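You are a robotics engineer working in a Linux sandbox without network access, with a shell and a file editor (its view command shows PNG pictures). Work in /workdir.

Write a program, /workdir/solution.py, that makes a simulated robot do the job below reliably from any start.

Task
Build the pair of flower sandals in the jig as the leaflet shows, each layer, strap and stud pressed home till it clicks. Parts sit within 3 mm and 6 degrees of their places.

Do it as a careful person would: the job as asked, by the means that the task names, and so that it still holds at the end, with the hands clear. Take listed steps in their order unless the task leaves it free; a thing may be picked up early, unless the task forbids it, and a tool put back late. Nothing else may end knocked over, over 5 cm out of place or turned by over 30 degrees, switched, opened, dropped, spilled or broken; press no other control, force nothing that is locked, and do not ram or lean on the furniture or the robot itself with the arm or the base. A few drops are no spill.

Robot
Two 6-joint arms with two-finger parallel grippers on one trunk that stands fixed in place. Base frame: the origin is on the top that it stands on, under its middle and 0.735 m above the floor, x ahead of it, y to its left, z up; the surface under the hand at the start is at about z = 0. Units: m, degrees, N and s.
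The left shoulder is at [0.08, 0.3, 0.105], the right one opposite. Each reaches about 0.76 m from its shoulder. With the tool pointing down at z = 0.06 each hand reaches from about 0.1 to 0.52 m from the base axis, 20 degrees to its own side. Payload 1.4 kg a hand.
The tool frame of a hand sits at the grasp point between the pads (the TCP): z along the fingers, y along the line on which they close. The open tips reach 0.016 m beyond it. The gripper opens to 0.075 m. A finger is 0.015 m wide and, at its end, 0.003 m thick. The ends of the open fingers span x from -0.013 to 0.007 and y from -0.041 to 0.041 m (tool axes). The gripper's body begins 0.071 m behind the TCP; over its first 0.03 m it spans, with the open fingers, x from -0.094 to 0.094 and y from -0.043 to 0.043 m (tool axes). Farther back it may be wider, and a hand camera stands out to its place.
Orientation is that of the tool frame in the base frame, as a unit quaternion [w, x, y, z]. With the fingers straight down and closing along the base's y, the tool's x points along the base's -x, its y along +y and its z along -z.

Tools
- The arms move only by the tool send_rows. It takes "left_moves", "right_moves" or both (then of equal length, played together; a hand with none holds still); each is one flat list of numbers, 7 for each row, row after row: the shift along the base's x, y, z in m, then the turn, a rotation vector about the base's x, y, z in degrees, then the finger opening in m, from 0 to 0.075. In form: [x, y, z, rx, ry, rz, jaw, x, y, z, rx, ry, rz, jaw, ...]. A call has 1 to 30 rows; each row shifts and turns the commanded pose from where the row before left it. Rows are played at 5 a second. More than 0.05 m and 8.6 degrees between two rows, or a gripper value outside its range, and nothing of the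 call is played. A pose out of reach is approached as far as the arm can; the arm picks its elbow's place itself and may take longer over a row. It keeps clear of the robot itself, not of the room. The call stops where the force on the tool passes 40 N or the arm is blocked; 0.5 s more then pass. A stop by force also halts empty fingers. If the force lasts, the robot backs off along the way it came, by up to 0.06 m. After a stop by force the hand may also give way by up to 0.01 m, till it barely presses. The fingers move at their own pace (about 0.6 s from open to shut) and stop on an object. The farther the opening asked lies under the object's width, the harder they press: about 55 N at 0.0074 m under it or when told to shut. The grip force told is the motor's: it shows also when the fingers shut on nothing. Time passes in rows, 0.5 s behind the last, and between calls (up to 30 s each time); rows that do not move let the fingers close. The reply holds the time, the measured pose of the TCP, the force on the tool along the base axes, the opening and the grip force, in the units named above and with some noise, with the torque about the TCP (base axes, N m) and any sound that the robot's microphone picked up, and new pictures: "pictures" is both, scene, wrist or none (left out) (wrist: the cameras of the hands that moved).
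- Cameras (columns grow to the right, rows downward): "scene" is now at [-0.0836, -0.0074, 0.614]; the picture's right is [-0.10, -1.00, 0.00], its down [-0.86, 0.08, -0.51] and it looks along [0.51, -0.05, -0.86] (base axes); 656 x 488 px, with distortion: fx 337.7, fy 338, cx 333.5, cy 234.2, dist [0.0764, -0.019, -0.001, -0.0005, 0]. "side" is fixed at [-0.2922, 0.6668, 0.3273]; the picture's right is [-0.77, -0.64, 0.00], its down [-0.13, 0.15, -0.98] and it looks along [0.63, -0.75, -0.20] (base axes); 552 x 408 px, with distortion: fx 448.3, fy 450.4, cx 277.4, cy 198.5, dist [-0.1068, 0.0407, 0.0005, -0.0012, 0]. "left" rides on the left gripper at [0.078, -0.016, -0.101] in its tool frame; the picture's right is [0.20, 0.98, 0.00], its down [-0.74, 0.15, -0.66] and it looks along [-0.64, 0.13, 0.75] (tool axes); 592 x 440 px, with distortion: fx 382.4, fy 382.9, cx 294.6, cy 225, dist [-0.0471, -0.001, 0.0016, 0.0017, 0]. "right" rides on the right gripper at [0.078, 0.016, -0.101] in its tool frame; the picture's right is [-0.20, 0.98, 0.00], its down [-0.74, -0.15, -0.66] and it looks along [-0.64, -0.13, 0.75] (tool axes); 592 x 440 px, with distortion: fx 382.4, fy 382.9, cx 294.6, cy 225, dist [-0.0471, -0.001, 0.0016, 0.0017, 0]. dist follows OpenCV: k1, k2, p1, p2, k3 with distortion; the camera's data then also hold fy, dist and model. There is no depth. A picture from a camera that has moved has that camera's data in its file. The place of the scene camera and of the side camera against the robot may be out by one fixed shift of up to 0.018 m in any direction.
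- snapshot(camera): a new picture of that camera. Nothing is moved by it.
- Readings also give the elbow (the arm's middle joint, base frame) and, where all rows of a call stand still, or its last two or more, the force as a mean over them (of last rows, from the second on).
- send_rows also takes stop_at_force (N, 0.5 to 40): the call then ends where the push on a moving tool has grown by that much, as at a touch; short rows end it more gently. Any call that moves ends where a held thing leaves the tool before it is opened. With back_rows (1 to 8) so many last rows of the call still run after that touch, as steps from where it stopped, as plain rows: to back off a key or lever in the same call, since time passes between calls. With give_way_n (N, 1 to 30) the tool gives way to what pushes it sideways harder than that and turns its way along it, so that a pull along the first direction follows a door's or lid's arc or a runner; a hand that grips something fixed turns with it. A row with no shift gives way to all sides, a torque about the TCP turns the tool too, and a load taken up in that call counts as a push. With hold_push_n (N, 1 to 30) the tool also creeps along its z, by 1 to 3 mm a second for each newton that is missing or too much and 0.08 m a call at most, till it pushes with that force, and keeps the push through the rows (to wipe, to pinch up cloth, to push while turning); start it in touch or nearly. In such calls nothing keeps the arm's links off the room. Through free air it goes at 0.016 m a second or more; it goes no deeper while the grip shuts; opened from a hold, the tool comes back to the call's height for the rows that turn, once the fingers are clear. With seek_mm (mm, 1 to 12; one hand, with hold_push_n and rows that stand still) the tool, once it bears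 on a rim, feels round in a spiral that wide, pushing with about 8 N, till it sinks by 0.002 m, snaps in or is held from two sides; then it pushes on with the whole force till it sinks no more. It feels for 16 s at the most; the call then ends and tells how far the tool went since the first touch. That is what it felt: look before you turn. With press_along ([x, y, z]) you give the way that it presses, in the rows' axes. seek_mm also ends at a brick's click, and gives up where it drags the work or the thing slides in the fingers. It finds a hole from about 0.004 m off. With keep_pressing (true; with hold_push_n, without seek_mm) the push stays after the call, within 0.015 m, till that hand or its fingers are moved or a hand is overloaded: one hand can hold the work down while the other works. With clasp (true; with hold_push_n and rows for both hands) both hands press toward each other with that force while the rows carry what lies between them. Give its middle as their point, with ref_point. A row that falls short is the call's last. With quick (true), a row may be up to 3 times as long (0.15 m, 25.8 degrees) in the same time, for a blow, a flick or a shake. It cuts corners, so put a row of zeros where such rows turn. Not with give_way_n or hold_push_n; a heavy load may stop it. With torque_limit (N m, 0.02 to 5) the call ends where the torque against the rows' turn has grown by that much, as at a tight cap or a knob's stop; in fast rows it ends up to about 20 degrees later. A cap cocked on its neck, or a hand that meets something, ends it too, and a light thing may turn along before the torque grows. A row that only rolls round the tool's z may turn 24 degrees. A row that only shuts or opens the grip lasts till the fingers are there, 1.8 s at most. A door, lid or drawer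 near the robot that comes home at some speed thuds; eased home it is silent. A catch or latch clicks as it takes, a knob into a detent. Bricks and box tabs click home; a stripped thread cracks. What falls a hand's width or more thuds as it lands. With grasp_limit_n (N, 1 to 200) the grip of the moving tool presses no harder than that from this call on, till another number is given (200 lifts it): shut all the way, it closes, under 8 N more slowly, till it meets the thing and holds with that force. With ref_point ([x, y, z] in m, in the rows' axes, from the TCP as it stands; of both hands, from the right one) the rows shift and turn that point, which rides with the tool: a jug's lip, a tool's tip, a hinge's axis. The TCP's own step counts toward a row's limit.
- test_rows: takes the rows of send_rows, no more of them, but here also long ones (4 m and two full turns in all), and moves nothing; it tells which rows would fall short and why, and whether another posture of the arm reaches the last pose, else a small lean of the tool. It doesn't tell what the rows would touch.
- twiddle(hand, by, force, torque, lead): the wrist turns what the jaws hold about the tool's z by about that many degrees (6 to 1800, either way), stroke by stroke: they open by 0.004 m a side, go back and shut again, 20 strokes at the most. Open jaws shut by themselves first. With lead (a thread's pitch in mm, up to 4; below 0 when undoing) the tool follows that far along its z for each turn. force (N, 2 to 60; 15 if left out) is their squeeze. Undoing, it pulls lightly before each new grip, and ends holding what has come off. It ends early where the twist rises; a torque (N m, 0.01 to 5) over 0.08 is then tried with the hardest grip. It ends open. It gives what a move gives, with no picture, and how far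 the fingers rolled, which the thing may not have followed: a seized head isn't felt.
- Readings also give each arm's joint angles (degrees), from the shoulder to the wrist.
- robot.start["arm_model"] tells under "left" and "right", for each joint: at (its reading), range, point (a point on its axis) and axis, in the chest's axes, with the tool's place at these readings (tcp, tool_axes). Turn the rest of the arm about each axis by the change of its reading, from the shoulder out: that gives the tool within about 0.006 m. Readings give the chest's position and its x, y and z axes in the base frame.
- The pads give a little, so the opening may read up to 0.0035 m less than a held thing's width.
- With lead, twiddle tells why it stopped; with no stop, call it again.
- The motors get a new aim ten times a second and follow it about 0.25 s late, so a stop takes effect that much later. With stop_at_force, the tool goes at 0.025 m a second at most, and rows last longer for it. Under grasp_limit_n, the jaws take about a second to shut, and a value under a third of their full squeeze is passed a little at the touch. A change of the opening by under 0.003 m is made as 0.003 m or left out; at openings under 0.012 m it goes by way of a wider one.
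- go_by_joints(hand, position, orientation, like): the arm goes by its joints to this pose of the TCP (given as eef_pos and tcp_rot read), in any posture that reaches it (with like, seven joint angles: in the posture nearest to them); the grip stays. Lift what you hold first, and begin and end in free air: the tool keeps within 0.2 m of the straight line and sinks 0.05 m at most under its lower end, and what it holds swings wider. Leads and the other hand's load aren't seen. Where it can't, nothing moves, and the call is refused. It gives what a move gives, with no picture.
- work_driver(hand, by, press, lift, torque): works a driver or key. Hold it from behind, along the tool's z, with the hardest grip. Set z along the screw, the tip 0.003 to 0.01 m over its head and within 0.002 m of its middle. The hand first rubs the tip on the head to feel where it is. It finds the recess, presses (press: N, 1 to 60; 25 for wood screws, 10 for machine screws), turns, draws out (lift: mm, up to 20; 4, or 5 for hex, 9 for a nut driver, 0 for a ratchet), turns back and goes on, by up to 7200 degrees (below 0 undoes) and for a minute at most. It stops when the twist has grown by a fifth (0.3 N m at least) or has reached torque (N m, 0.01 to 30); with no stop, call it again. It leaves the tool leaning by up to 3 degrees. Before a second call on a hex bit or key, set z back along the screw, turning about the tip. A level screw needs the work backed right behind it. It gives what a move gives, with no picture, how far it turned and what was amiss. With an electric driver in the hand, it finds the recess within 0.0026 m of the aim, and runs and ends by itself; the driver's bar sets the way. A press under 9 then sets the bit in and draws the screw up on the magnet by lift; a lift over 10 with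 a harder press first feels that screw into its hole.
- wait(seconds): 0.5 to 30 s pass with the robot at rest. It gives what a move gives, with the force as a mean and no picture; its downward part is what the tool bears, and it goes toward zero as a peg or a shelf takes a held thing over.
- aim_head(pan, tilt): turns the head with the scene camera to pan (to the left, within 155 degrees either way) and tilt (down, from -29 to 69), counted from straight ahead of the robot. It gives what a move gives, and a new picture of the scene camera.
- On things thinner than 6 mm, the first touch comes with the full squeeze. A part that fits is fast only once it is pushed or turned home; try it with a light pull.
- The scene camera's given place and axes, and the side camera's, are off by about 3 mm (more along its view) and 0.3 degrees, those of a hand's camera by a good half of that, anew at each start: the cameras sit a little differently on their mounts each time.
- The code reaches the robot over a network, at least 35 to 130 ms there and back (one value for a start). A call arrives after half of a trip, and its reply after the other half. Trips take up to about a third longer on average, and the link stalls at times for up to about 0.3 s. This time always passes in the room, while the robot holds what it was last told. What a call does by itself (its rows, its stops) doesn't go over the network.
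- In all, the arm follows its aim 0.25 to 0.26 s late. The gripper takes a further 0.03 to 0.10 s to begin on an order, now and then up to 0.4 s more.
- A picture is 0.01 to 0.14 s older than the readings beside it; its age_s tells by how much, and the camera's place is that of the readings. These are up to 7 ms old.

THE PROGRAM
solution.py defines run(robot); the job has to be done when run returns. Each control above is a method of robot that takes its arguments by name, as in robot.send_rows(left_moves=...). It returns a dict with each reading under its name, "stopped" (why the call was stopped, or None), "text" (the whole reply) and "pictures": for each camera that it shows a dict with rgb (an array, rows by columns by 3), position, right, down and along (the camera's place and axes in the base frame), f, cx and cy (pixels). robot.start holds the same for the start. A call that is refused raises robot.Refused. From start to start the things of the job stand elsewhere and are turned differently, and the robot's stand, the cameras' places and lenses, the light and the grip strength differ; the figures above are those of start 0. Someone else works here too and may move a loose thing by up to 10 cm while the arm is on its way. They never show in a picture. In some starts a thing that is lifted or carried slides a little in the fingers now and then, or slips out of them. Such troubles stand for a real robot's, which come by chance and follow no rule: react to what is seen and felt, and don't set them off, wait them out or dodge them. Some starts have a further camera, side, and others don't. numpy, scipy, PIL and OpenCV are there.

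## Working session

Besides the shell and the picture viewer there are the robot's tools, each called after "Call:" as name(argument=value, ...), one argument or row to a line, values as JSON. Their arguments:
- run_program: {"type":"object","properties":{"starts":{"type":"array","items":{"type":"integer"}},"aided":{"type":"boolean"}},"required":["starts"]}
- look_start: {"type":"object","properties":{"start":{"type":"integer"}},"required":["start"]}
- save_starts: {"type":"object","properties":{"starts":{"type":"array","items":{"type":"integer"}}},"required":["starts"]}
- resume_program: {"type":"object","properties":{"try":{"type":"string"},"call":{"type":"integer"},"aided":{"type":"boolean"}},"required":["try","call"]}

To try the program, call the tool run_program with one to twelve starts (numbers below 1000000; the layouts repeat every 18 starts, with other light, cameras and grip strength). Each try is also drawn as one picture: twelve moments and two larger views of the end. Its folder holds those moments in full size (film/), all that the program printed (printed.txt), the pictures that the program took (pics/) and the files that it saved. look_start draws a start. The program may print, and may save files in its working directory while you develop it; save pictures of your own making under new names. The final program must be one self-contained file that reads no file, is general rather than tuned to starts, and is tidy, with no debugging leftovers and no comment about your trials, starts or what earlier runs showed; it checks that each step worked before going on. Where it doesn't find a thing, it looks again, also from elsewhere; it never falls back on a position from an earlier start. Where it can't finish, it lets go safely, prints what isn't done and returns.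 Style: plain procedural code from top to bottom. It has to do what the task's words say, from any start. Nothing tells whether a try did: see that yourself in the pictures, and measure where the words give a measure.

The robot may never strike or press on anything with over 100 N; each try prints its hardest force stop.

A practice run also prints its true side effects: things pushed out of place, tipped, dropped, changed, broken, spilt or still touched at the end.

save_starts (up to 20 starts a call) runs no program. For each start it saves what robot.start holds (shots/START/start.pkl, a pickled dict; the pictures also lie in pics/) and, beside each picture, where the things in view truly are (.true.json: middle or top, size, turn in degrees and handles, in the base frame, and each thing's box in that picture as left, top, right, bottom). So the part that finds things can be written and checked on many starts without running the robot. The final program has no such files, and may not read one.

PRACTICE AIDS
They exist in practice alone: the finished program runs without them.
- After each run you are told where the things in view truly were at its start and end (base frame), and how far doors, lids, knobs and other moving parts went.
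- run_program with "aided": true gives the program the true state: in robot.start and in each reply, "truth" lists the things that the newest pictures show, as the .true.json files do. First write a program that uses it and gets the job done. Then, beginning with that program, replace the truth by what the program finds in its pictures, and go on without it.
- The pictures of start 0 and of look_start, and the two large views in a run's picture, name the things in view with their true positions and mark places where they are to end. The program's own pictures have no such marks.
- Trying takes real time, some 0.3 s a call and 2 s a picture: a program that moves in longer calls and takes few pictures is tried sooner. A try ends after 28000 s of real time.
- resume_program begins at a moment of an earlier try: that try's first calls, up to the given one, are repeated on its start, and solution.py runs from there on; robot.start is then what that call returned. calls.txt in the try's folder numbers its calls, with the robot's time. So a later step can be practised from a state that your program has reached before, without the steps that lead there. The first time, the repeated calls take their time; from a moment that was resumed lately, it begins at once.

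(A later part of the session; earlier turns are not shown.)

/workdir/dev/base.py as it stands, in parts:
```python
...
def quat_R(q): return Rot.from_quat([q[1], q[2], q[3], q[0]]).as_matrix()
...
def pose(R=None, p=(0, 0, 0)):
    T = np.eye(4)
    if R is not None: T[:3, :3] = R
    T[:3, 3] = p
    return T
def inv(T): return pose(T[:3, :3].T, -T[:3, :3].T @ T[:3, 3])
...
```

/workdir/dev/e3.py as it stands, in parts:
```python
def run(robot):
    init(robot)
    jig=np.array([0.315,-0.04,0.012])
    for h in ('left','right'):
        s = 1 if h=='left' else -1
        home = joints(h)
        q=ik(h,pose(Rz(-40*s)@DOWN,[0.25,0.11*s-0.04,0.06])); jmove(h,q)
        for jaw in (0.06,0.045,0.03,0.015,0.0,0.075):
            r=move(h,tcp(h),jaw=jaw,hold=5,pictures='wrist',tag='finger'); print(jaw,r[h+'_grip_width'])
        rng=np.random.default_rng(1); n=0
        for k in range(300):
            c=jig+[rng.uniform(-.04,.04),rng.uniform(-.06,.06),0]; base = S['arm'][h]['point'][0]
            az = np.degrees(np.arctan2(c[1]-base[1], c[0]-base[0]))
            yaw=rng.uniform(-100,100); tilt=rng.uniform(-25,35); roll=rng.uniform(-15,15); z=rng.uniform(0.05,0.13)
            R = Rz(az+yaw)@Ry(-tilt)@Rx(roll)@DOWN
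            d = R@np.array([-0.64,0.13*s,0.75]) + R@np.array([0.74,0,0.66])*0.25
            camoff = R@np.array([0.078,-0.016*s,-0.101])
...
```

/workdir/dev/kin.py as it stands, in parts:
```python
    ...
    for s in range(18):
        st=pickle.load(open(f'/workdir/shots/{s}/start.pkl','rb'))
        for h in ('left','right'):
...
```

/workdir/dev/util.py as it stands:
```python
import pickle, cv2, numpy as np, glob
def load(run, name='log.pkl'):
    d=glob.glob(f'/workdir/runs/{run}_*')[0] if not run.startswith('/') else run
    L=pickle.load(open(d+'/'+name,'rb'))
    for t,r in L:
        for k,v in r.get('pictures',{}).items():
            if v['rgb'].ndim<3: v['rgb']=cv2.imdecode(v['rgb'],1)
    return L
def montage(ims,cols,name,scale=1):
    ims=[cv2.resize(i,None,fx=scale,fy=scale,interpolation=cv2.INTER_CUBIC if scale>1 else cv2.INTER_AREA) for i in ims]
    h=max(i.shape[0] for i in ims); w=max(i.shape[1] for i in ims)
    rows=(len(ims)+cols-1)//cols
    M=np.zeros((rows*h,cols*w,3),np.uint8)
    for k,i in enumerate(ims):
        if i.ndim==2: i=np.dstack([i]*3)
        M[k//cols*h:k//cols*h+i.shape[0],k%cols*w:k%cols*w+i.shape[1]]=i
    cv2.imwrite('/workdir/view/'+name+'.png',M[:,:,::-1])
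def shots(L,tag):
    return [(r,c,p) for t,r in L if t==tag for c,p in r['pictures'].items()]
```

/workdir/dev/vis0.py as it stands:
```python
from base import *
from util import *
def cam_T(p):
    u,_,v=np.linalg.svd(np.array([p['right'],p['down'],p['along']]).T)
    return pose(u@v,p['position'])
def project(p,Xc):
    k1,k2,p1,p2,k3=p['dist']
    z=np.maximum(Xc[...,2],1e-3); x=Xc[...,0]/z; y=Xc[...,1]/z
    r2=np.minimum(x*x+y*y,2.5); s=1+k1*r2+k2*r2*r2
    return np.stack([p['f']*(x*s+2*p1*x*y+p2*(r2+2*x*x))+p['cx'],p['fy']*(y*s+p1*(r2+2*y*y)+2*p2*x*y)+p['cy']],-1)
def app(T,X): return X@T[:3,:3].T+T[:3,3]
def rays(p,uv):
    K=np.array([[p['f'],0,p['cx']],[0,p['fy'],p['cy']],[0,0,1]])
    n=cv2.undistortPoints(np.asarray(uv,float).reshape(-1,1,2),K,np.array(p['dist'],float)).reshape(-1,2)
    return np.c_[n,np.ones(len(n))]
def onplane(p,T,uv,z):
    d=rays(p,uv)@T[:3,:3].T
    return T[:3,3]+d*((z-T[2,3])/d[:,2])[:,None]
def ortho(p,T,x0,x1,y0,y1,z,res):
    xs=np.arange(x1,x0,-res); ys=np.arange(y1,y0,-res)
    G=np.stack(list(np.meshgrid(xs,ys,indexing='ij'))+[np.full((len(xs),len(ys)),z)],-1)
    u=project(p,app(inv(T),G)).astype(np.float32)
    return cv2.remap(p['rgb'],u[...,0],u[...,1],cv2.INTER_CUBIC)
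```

```bash
cd /workdir/dev; python3 -c "
from vis0 import *
L=load('004')
sh=shots(L,'finger')
montage([sh[i][2]['rgb'] for i in (1,2,4,7,9,10)],3,'a',1)
np.set_printoptions(precision=1,suppress=True)
L3=load('003')
for h,s in (('left',1),('right',-1)):
    r,c,p=[x for x in sh if x[1]==h][0]
    Tt=pose(quat_R(r[h+'_tcp_rot']),r[h+'_eef_pos']); M=inv(Tt)@cam_T(p)
    A=np.median(np.array([p['rgb'] for t,r in L3 for c,p in r['pictures'].items() if c==h]),0)
    m=(A.max(2)<100).astype(np.uint8); m=cv2.morphologyEx(m,cv2.MORPH_OPEN,np.ones((2,2)))
    cs=cv2.approxPolyDP(max(cv2.findContours(m,cv2.RETR_EXTERNAL,cv2.CHAIN_APPROX_NONE)[0],key=len),0.9,True)[:,0]
    for u in cs:
        d=M[:3,:3]@rays(p,[u])[0]; y=0.0375*np.sign(d[1]*0.1+M[1,3])
        X=M[:3,3]+d*(y-M[1,3])/d[1]
        print(h,u,X*1000,end=' | ')
    print()
"
```

```text
left [  0 313] [ 44.6 -37.5 -79.8] | left [  0 366] [ 39.6 -37.5 -82.6] | left [  3 368] [ 38.8 -37.5 -82.4] | left [ 47 439] [ 19.3 -37.5 -82.5] | left [525 439] [ 19.2  37.5 -76.9] | left [531 434] [ 21.1  37.5 -76.8] | left [517 434] [ 17.8  37.5 -75.5] | left [516 433] [ 17.6  37.5 -75.3] | left [514 434] [ 17.1  37.5 -75.3] | left [513 433] [ 16.9  37.5 -75. ] | left [509 434] [ 15.8  37.5 -74.8] | left [500 433] [ 13.5  37.5 -73.8] | left [499 434] [ 13.1  37.5 -73.8] | left [494 432] [ 11.9  37.5 -73. ] | left [489 433] [ 10.4  37.5 -72.6] | left [485 431] [  9.4  37.5 -71.9] | left [486 430] [  9.8  37.5 -71.8] | left [490 430] [ 11.   37.5 -72.3] | left [492 428] [ 11.8  37.5 -72.2] | left [496 429] [ 12.8  37.5 -72.8] | left [498 427] [ 13.6  37.5 -72.7] | left [503 426] [ 15.   37.5 -73.1] | left [563 429] [ 28.   37.5 -78.6] | left [564 430] [ 28.1  37.5 -78.8] | left [587 430] [ 32.1  37.5 -80.3] | left [573 401] [ 32.2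  37.5 -76.1] | left [546 351] [ 32.   37.5 -67.4] | left [537 339] [ 31.5  37.5 -64.8] | left [448 241] [ 20.7  37.5 -28.8] | left [417 193] [16.5 37.5 -2.1] | left [411 187] [14.9 37.5  3.5] | left [405 190] [11.4 37.5  6.5] | left [396 210] [ 2.7 37.5  6. ] | left [395 228] [-1.2 37.5  0.5] | left [391 256] [-8.6 37.5 -6.2] | left [390 285] [-14.   37.5 -15. ] | left [389 286] [-14.9  37.5 -14.8] | left [389 300] [-17.1  37.5 -19.2] | left [388 301] [-17.9  37.5 -19. ] | left [382 392] [-35.2  37.5 -43.1] | left [380 394] [-37.   37.5 -43. ] | left [355 391] [-59.7  37.5 -31.4] | left [338 391] [-80.8  37.5 -21.6] | left [332 392] [-89.9  37.5 -17.9] | left [323 396] [-105.6   37.5  -12.7] | left [302 433] [-155.    37.5  -12.9] | left [299 436] [-163.4   37.5  -11.7] | left [204 428] [-1120.3   -37.5   339.4] | left [193 426] [-403.3  -37.5   77.3] | left [191 427] [-361.3  -37.5   60.5] | left [173 424] [-154.3  -37.5  -14.6] | left [148 422] [-63.5 -37.5 -48.4] | left [146 420] [-58.2 -37.5 -49.7] | left [162 340] [-45.9 -37.5 -26.9] | left [186 233] [-29.9 -37.5  11.9] | left [193 195] [-19.9 -37.5  24.2] | left [197 165] [ -9.2 -37.5  30.2] | left [197 150] [ -1.1 -37.5  28.5] | left [193 148] [  4.8 -37.5  19.8] | left [187 152] [  9.4 -37.5   9.3] | left [160 186] [ 18.9 -37.5 -23.2] | left [149 197] [ 22.3 -37.5 -32.2] | left [ 10 302] [ 44.2 -37.5 -78.2] | 
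right [591 300] [ 45.9  37.5 -79.9] | right [448 195] [ 27.6  37.5 -40.1] | right [436 183] [ 24.7  37.5 -31.9] | right [413 155] [ 18.7  37.5 -10.1] | right [406 148] [15.7 37.5 -1.2] | right [404 148] [14.  37.5  1.7] | right [401 150] [10.5 37.5  6.5] | right [401 174] [ 0.3 37.5  7.8] | right [405 199] [-6.1 37.5  2.2] | right [408 210] [-7.3 37.5 -2.3] | right [411 232] [-13.5  37.5  -6.5] | right [414 241] [-13.5  37.5 -10.7] | right [416 255] [-17.2  37.5 -13.5] | right [419 264] [-17.1  37.5 -17.6] | right [438 352] [-29.4  37.5 -41.4] | right [441 372] [-33.8  37.5 -45.4] | right [446 390] [-34.2  37.5 -50.6] | right [450 415] [-39.   37.5 -55.7] | right [448 417] [-43.1  37.5 -54.6] | right [422 418] [-110.9   37.5  -28.1] | right [384 423] [-1207.3    37.5   390. ] | right [374 423] [ 2555.6    37.5 -1052.3] | right [373 424] [1932.5   37.5 -809. ] | right [370 423] [1214.8   37.5 -538.3] | right [369 424] [1063.2   37.5 -477.9] | right [357 424] [ 485.5   37.5 -257.8] | right [350 426] [ 378.7   37.5 -215.6] | right [301 429] [-206.4  -37.5    8.4] | right [298 426] [-195.5  -37.5    6.3] | right [282 392] [-145.9  -37.5    7.8] | right [279 389] [-138.2  -37.5    6. ] | right [272 386] [-122.1  -37.5    0.2] | right [260 384] [-99.2 -37.5  -9.8] | right [219 388] [-49.1 -37.5 -35.7] | right [215 386] [-45.3 -37.5 -36.7] | right [209 289] [-25.7 -37.5  -8.4] | right [208 288] [-24.8 -37.5  -8.7] | right [207 257] [-18.7 -37.5   1.6] | right [204 237] [-12.8 -37.5   6.7] | right [202 209] [ -6.  -37.5  15.6] | right [193 188] [  3.8 -37.5  16.2] | right [191 186] [  5.3 -37.5  15.3] | right [186 186] [  8.1 -37.5  11.5] | right [153 238] [ 13.7 -37.5 -21.8] | right [ 67 334] [ 26.  -37.5 -61.2] | right [ 57 348] [ 26.7 -37.5 -64.5] | right [ 20 422] [ 26.8 -37.5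 -77.7] | right [ 20 424] [ 26.6 -37.5 -77.9] | right [ 27 423] [ 25.4 -37.5 -77.3] | right [ 29 425] [ 24.8 -37.5 -77.4] | right [ 30 423] [ 24.8 -37.5 -77. ] | right [ 31 424] [ 24.5 -37.5 -77.1] | right [ 34 423] [ 24.  -37.5 -76.7] | right [ 35 425] [ 23.7 -37.5 -76.9] | right [ 39 426] [ 22.8 -37.5 -76.7] | right [ 33 427] [ 23.9 -37.5 -77.3] | right [ 31 429] [ 24.1 -37.5 -77.7] | right [ 30 427] [ 24.5 -37.5 -77.5] | right [ 26 428] [ 25.1 -37.5 -78. ] | right [ 18 427] [ 26.7 -37.5 -78.4] | right [ 18 428] [ 26.6 -37.5 -78.5] | right [ 34 439] [ 22.6 -37.5 -78.7] | right [ 59 439] [ 17.2 -37.5 -76.7] | right [ 57 438] [ 17.8 -37.5 -76.8] | right [ 58 436] [ 17.7 -37.5 -76.4] | right [ 62 438] [ 16.6 -37.5 -76.3] | right [ 64 437] [ 16.2 -37.5 -76. ] | right [ 66 439] [ 15.6 -37.5 -76.1] | right [540 439] [ 19.8  37.5 -82.6] | right [527 439] [ 15.   37.5 -80.9] | right [526 438] [ 14.8  37.5 -80.7] | right [523 439] [ 13.3  37.5 -80.3] | right [501 436] [  2.9  37.5 -76.2] | right [496 432] [  0.7  37.5 -74.7] | right [493 423] [  0.9  37.5 -73.2] | right [490 420] [ -0.4  37.5 -72.2] | right [484 419] [ -4.3  37.5 -70.5] | right [485 417] [ -3.1  37.5 -70.6] | right [489 416] [ -0.1  37.5 -71.6] | right [489 413] [  0.6  37.5 -71.3] | right [491 412] [  2.1  37.5 -71.7] | right [491 408] [  3.   37.5 -71.4] | right [497 393] [  9.5  37.5 -71.6] | right [497 389] [ 10.3  37.5 -71.3] | right [499 386] [ 11.9  37.5 -71.6] | right [504 366] [ 17.9  37.5 -71.2] | right [510 351] [ 22.8  37.5 -71.5] | right [509 349] [ 22.7  37.5 -71.1] | right [511 346] [ 23.9  37.5 -71.3] | right [534 343] [ 31.2  37.5 -75.3] | right [548 343] [ 34.5  37.5 -77.3] | right [555 342] [ 36.1  37.5 -78.2] | right [558 340] [ 36.9  37.5 -78.4] | right [587 336] [ 42.2  37.5 -81.3] | right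 [591 337] [ 42.7  37.5 -81.7] | 
```

View /workdir/view/a.png

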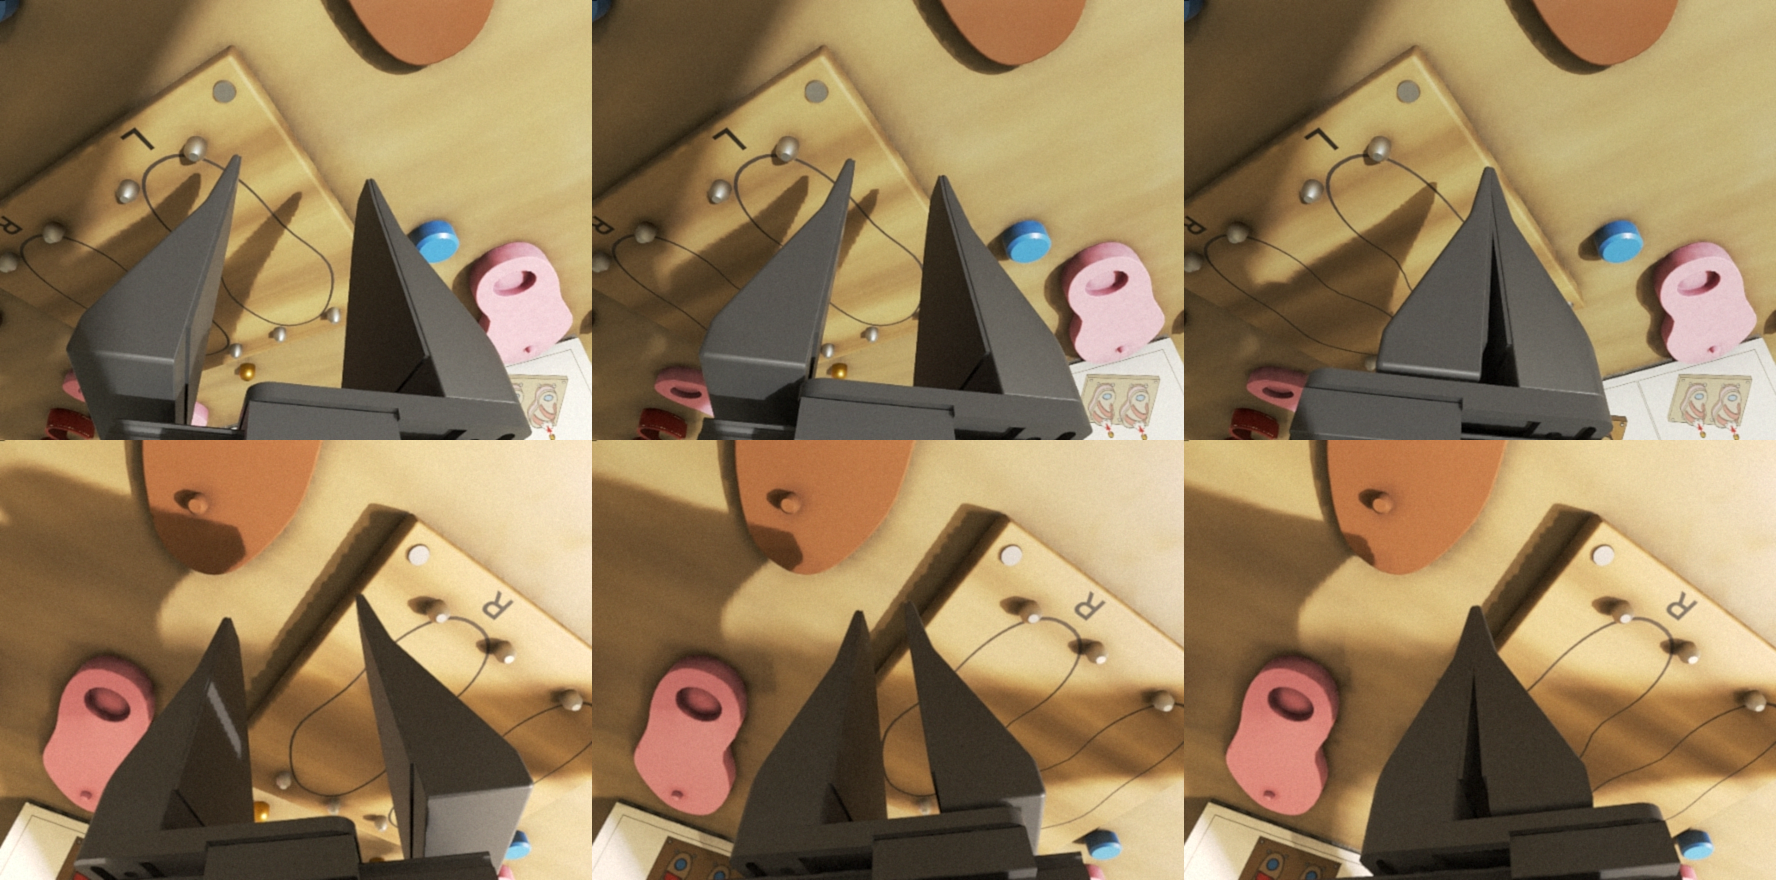

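```bash
cd /workdir/dev; cat > mesh.py <<'EOF'
from vis0 import *
MM=1e-3
def unit(v): return v/np.maximum(np.linalg.norm(v,axis=-1,keepdims=True),1e-12)
def circle(r,c=(0,0),n=40):
    a=np.arange(n)*2*np.pi/n
    return np.c_[c[0]+r*np.cos(a),c[1]+r*np.sin(a)]
def polygon(corners,counts):
    corners=np.array(corners,float); nxt=np.roll(corners,-1,0)
    return np.vstack([a+(b-a)*np.arange(n)[:,None]/n for a,b,n in zip(corners,nxt,counts)])
def ring(loop,z): return np.c_[loop,np.full(len(loop),z)]
def loft(rings,hole=False,along=1,T=None,tag=0,skip=()):
    """edge samples of a body through closed rings (anticlockwise, from the bottom up): rows P,t,n1,n2,tag"""
    V=np.array(rings,float); W=np.roll(V,-1,1)
    N=unit(np.cross(W[:-1]+W[1:]-V[:-1]-V[1:],V[1:]+W[1:]-V[:-1]-W[:-1]))*(-1 if hole else 1)
    cap=np.broadcast_to([0,0,1.],(1,)+V.shape[1:])
    F=np.concatenate([-cap,N,cap]); out=[]
    for i in range(len(V)):
        if i not in skip: out.append(np.hstack([(V[i]+W[i])/2,unit(W[i]-V[i]),F[i],F[i+1]]))
    for i in range(len(V)-1):
        for s in (np.arange(along)+.5)/along:
            out.append(np.hstack([V[i]+(V[i+1]-V[i])*s,unit(V[i+1]-V[i]),np.roll(N[i],1,0),N[i]]))
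    E=np.vstack(out).reshape(-1,4,3)
    if T is not None:
        E=E@T[:3,:3].T; E[:,0]+=T[:3,3]
    return np.c_[E.reshape(-1,12),np.full(len(E),tag)]
def lathe(profile,c=(0,0),n=32,**kw): return loft([ring(circle(r,c,n),z) for r,z in profile],**kw)
def solid(loops,z0,z1,T=None):
    res=0.25*MM; lo=loops[0].min(0)-2*res; size=((loops[0].max(0)-lo)/res).astype(int)+3
    m=np.zeros((size[1],size[0]),np.uint8)
    cv2.fillPoly(m,[np.round((l-lo)/res*16).astype(np.int32) for l in loops],1,shift=4)
    return dict(mask=cv2.erode(m,np.ones((3,3))),lo=lo,res=res,z=(z0+0.15*MM,z1-0.15*MM),T=np.eye(4) if T is None else T)
def blocked(solids,P,C):
    """solids: list of (solid, pose)"""
    out=np.zeros(len(P),bool)
    for s,T in solids:
        Ti=inv(T@s['T']); A=app(Ti,P); D=app(Ti,C)-A; D[np.abs(D)<1e-9]=1e-9
        lo=np.r_[s['lo'],s['z'][0]]; hi=np.r_[s['lo']+(np.array(s['mask'].shape[::-1])-1)*s['res'],s['z'][1]]
        ta,tb=(lo-A)/D,(hi-A)/D
        t0=np.maximum(np.minimum(ta,tb).max(1),0.5*MM/np.linalg.norm(D,axis=1)); t1=np.minimum(np.maximum(ta,tb).min(1),1)
        k=np.flatnonzero((t1>t0)&~out)
        if len(k):
            t=t0[k,None]+(t1-t0)[k,None]*np.linspace(0,1,32)
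            ij=np.round((A[k,None,:2]+D[k,None,:2]*t[...,None]-s['lo'])/s['res']).astype(int)
            out[k]|=s['mask'][ij[...,1],ij[...,0]].any(1)
    return out
def facing(E,C,crease=0.6):
    """indices of the samples that are outline or crease seen from C (model frame), and which of them are outline"""
    v=C-E[:,:3]; f1=(v*E[:,6:9]).sum(1)>0; f2=(v*E[:,9:12]).sum(1)>0
    sil=f1!=f2; k=np.flatnonzero(sil|(f1&f2&((E[:,6:9]*E[:,9:12]).sum(1)<crease)))
    return k,sil[k]
def image_edges(p,T,E):
    """T: model in camera. pixel, outward pixel normal"""
    X=app(T,E[:,:3]); u=project(p,X)
    t=unit(project(p,X+1e-4*E[:,3:6]@T[:3,:3].T)-u); n=np.c_[t[:,1],-t[:,0]]
    o=project(p,X+1e-4*(E[:,6:9]+E[:,9:12])@T[:3,:3].T)-u
    return X,u,n*np.where((n*o).sum(1)<0,-1,1)[:,None]
def features(p):
    if 'feat' not in p:
        im=cv2.GaussianBlur(p['rgb'].astype(np.float32),(0,0),0.6)
        p['feat']=im
    return p['feat']
def profiles(p,u,n,L,step=0.5):
    s=np.arange(-L-1,L+1.01,step); t=np.c_[-n[:,1],n[:,0]]; acc=0
    for w in (-1.2,0,1.2):
        G=(u[:,None]+w*t[:,None]+n[:,None]*s[None,:,None]).astype(np.float32)
        acc=acc+cv2.remap(features(p),G[...,0],G[...,1],cv2.INTER_LINEAR,borderMode=cv2.BORDER_REPLICATE)
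    return s,acc/3
def find_edges(p,u,n,L,dark=None):
    s,I=profiles(p,u,n,L)
    a,b=I[:,:-4],I[:,4:]; s=s[2:-2]
    lg=np.log(b+12)-np.log(a+12); lum=lg.mean(2); chroma=np.linalg.norm(lg-lum[...,None],axis=2)
    lin=np.linalg.norm(b-a,axis=2)
    g=np.hypot(0.5*lum,2*chroma)
    if dark is not None and dark.any():
        Y=I.mean(2); Yp=np.pad(Y,((0,0),(3,3)),'edge')
        val=(np.minimum(Yp[:,:-10],Yp[:,10:])+np.maximum(Yp[:,:-10],Yp[:,10:]))/2-Y[:,2:-2]
        lin=np.where(dark[:,None],val,lin); g=np.where(dark[:,None],np.maximum(np.minimum(Yp[:,:-10],Yp[:,10:])-Y[:,2:-2],0)/(Y[:,2:-2]+12),g)
    peak=np.zeros_like(g,bool); peak[:,1:-1]=(lin[:,1:-1]>=lin[:,:-2])&(lin[:,1:-1]>lin[:,2:])
    sc=np.where(peak,np.sqrt(g)*np.exp(-0.5*(s/(0.8*L))**2),0)
    j=np.clip(sc.argmax(1),1,len(s)-2); i=np.arange(len(u))
    l,c,r=lin[i,j-1],lin[i,j],lin[i,j+1]
    off=s[j]+0.5*np.clip(0.5*(l-r)/np.minimum(l-2*c+r,-1e-6),-1,1)
    return off,np.where(peak[i,j],g[i,j],0)
def proj_jac(p,X,n):
    """d(n.pixel)/dX in camera axes"""
    u=project(p,X)
    return np.stack([((project(p,X+1e-5*e)-u)*n).sum(1)/1e-5 for e in np.eye(3)],1)
def draw(im,u,col,s=1):
    for a in u*s+(s-1)/2: cv2.circle(im,(int(a[0]*16),int(a[1]*16)),10,col,-1,cv2.LINE_AA,4)
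EOF
cat > fitfinger.py <<'EOF'
from mesh import *
np.set_printoptions(precision=1,suppress=True,linewidth=200)
L=load('004'); views=[(r,c,p,c) for r,c,p in shots(L,'finger')]
for s in range(18):
    st=pickle.load(open(f'/workdir/shots/{s}/start.pkl','rb'))
    if s: views+=[(st,h,st['pictures'][h],h+str(s)) for h in ('left','right')]
# rings: z, x_near, x_far, y_in, y_out_near, y_out_far
th0=np.array([[-68,22,-55,3,27,20],[-25,13,-28,1.5,8,8],[-5,9.5,-14,0.5,4,4],[10,7.5,-4,0,2.5,2.5],[15.5,6,2,0,2,2]],float)
def finger(th,s,w):
    rings=[]
    for z,xn,xf,yi,yn,yf in th.reshape(-1,6)*MM:
        loop=polygon([[xf,yi],[xn,yi],[xn,yn],[xf,yf]],[2,2,2,2]); loop[:,1]=(loop[:,1]+w/2)*s
        rings.append(ring(loop[::s],z))
    return loft(rings,along=10,skip=(0,)),rings
def model(th,w): return np.vstack([finger(th,s,w)[0] for s in (1,-1)])
def mount(r,h,p): return inv(pose(quat_R(r[h+'_tcp_rot']),r[h+'_eef_pos']))@cam_T(p)
NOM={h:pose(np.array([[.2028*s,-.7387,-.6428],[.9792,.153*s,.1331*s],[0,-.6565,.7544]]),[.078,-.016*s,-.101]) for h,s in (('left',1),('right',-1))}
for h in NOM:
    u,_,v=np.linalg.svd(NOM[h][:3,:3]); NOM[h][:3,:3]=u@v
keys=sorted({v[3] for v in views}); off={k:np.zeros(3) for k in keys}
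th=th0.ravel().copy(); n=len(th)
for it,Lr in enumerate([14,12,10,8,6,5,4,3,3,2,2,2]):
    H=np.zeros((n+3*len(keys),)*2); b=np.zeros(len(H)); res=[]; ims=[]
    for r,h,p,k in views:
        w=r[h+'_grip_width']; E=model(th,w); M=NOM[h].copy(); M[:3,3]+=off[k]
        idx,sil=facing(E,M[:3,3]); idx=idx[sil]
        X,u,nn=image_edges(p,inv(M),E[idx])
        m=np.zeros((440,592),np.uint8)
        for s in (1,-1):
            R=finger(th,s,w)[1]
            for a,c in zip(R,R[1:]): cv2.fillConvexPoly(m,cv2.convexHull(np.round(project(p,app(inv(M),np.vstack([a,c])))).astype(np.int32)),1)
        q=np.clip(np.round(u+3*nn).astype(int),0,[591,439])
        ok=(u[:,1]<350)&(u[:,0]>5)&(u[:,0]<585)&(m[q[:,1],q[:,0]]==0)
        idx,X,u,nn=idx[ok],X[ok],u[ok],nn[ok]
        d,g=find_edges(p,u,nn,Lr)
        wt=(g>0.15)/(1+(d/(0.3*Lr))**2)
        Jx=proj_jac(p,X,nn)@M[:3,:3].T
        J=np.zeros((len(d),len(H)))
        for j in range(n):
            t2=th.copy(); t2[j]+=0.1; J[:,j]=((model(t2,w)[idx,:3]-E[idx,:3])*Jx).sum(1)/0.1
        c=n+3*keys.index(k); J[:,c:c+3]=-Jx*MM
        H+=J.T@(J*wt[:,None]); b+=J.T@(wt*d); res+=list(d[g>.15])
        if it==11:
            im=cv2.resize(p['rgb'],None,fx=1.5,fy=1.5); draw(im,u,(0,255,0),1.5); ims.append(im[180:,:])
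    pri=np.r_[np.full(n,1/3.**2),np.full(3*len(keys),1/1.**2)]; pri[24]=100
    x=np.r_[th-th0.ravel(),np.concatenate([off[k] for k in keys])/MM]
    dx=np.linalg.solve(H+np.diag(pri)*3,b-pri*x*3)
    th+=dx[:n]
    for i,k in enumerate(keys): off[k]+=dx[n+3*i:n+3*i+3]*MM
    print(it,np.median(np.abs(res)))
print(th.reshape(-1,6)); O=np.array([off[k] for k in keys])*1000
for h in ('left','right'):
    o=np.array([off[k] for k in keys if k.startswith(h)])*1000; print(h,o.mean(0),o.std(0),off[h]*1000)
g=np.array([mount(r,h,p)[:3,3]-NOM[h][:3,3] for r,h,p,k in views[12:]])*1000; print(g[::2].mean(0),g[1::2].mean(0),g[::2].std(0))
montage([ims[i] for i in (1,4,8,20)],2,'a')
EOF
python3 fitfinger.py
```

```text
0 3.4001473262906075
1 1.1166807189583778
2 0.46105488017201424
3 0.34212350100278854
4 0.31369662284851074
5 0.2840118929743767
6 0.26451486349105835
7 0.25002144277095795
8 0.24365053325891495
9 0.22618696093559265
10 0.22151830047369003
11 0.21665436774492264
[[-67.5  24.7 -55.8   5.   22.7  20. ]
 [-27.7   8.1 -42.2   1.7  12.8   8. ]
 [-10.8   6.9 -27.    0.6   7.4   4. ]
 [  7.9   7.2 -10.7  -0.1   4.    2.5]
 [ 15.5   6.8  -3.6   0.1   2.9   2. ]]
left [ 0.2 -0.1  0.1] [1.3 1.2 1.3] [-0.7 -2.4  1.6]
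right [0.1 0.4 0.1] [1.4 1.2 1.3] [0.2 0.2 0.3]
[1.6 0.6 0.1] [-0.7  0.9  0.3] [0.2 0.1 0.1]
```

View /workdir/view/a.png

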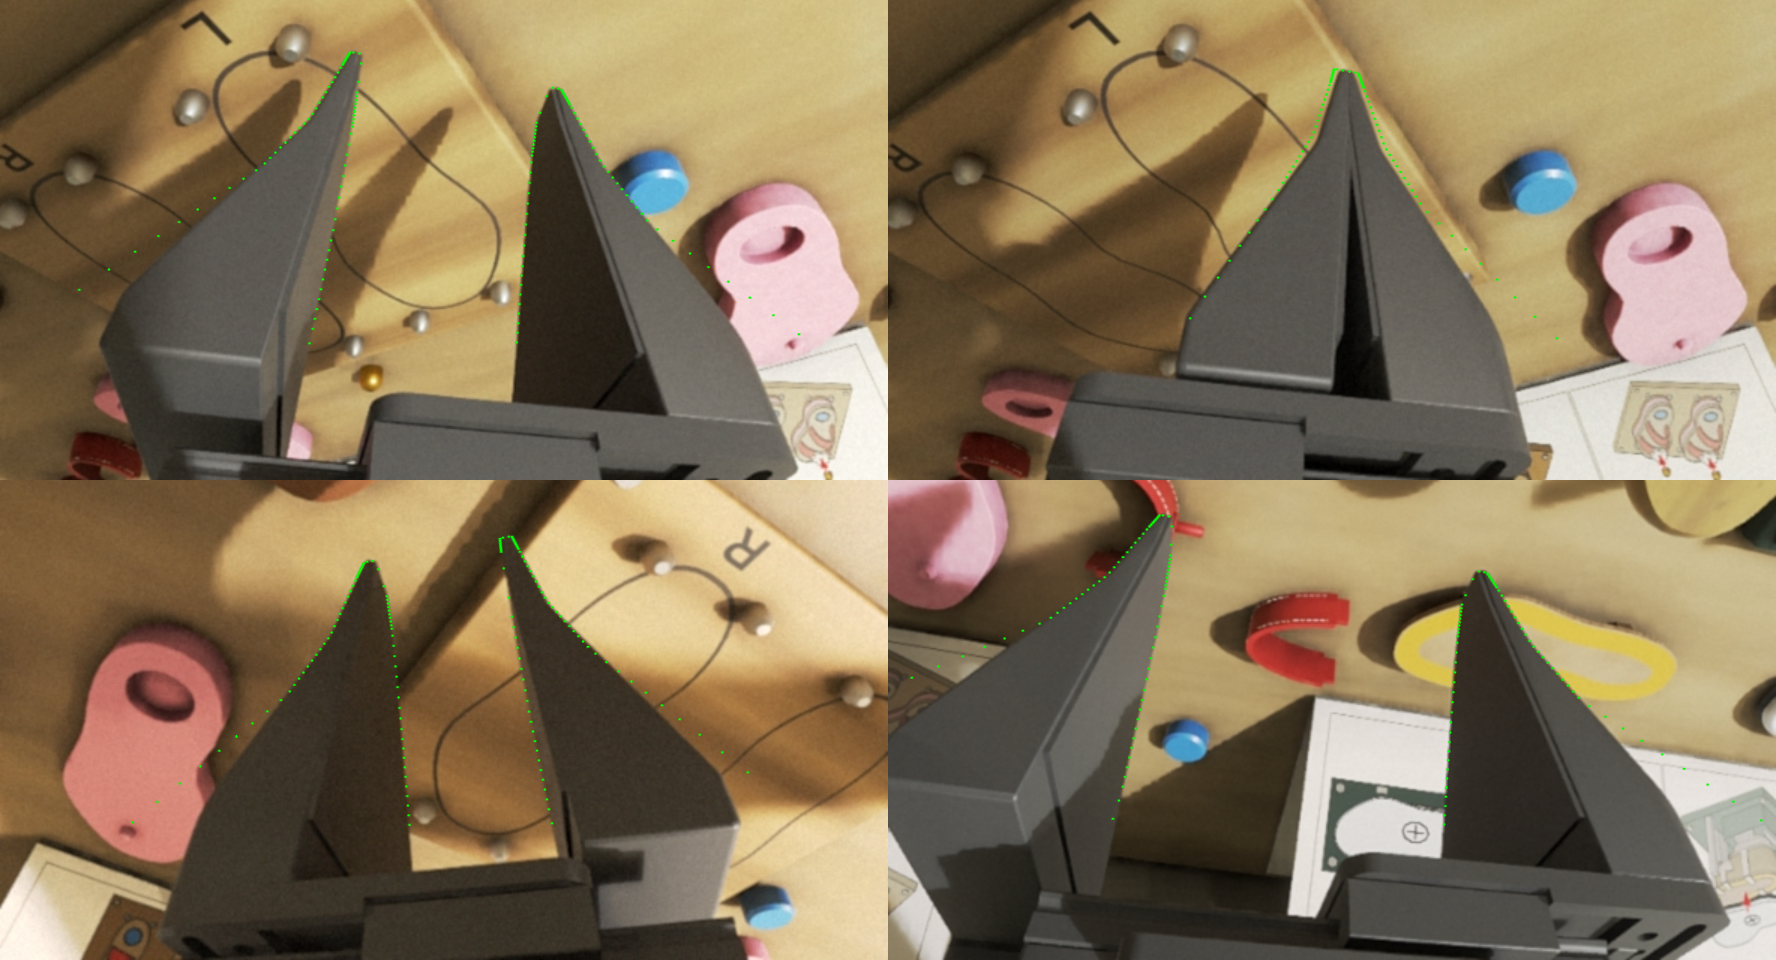

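```bash
cd /workdir/dev; python3 - <<'EOF'
s=open('fitfinger.py').read()
s=s.replace("for r,c,p in shots(L,'finger')]","for r,c,p in shots(L,'finger') if r[c+'_grip_width']>0.01]*3")
s=s.replace("[[-68,22,-55,3,27,20],[-25,13,-28,1.5,8,8],[-5,9.5,-14,0.5,4,4],[10,7.5,-4,0,2.5,2.5],[15.5,6,2,0,2,2]]","[[-58,11,-60,4,25,20],[-28,8,-42,1.7,13,8],[-4,7,-21,0.5,5,4],[8,7,-10.7,0,3.5,2.5],[15.5,6.8,-3.6,0,2.5,2]]")
s=s.replace("views[12:]","views[30:]").replace("(1,4,8,20)","(1,3,7,40)").replace("[14,12,10,8,6,5,4,3,3,2,2,2]","[14,12,10,8,6,5,4,3,3,3,2,2]").replace("u[:,1]<350","u[:,1]<320")
open('fitfinger.py','w').write(s)
EOF
python3 fitfinger.py | tail -9
```

```text
11 0.18459005653858185
[[-57.3   6.9 -60.    3.6  26.5  20. ]
 [-26.7   7.4 -42.1   1.8  13.3   8. ]
 [-11.7   6.9 -28.3   0.8   7.6   4. ]
 [  2.6   6.8 -15.6   0.    5.1   2.5]
 [ 15.5   6.6  -4.2   0.2   3.    2. ]]
left [ 0.1 -0.2  0. ] [1.3 1.2 1.3] [-0.7 -2.4  1.5]
right [0.  0.5 0.1] [1.4 1.2 1.2] [0.2 0.3 0.1]
[1.6 0.6 0.1] [-0.7  0.9  0.3] [0.2 0.1 0.1]
```

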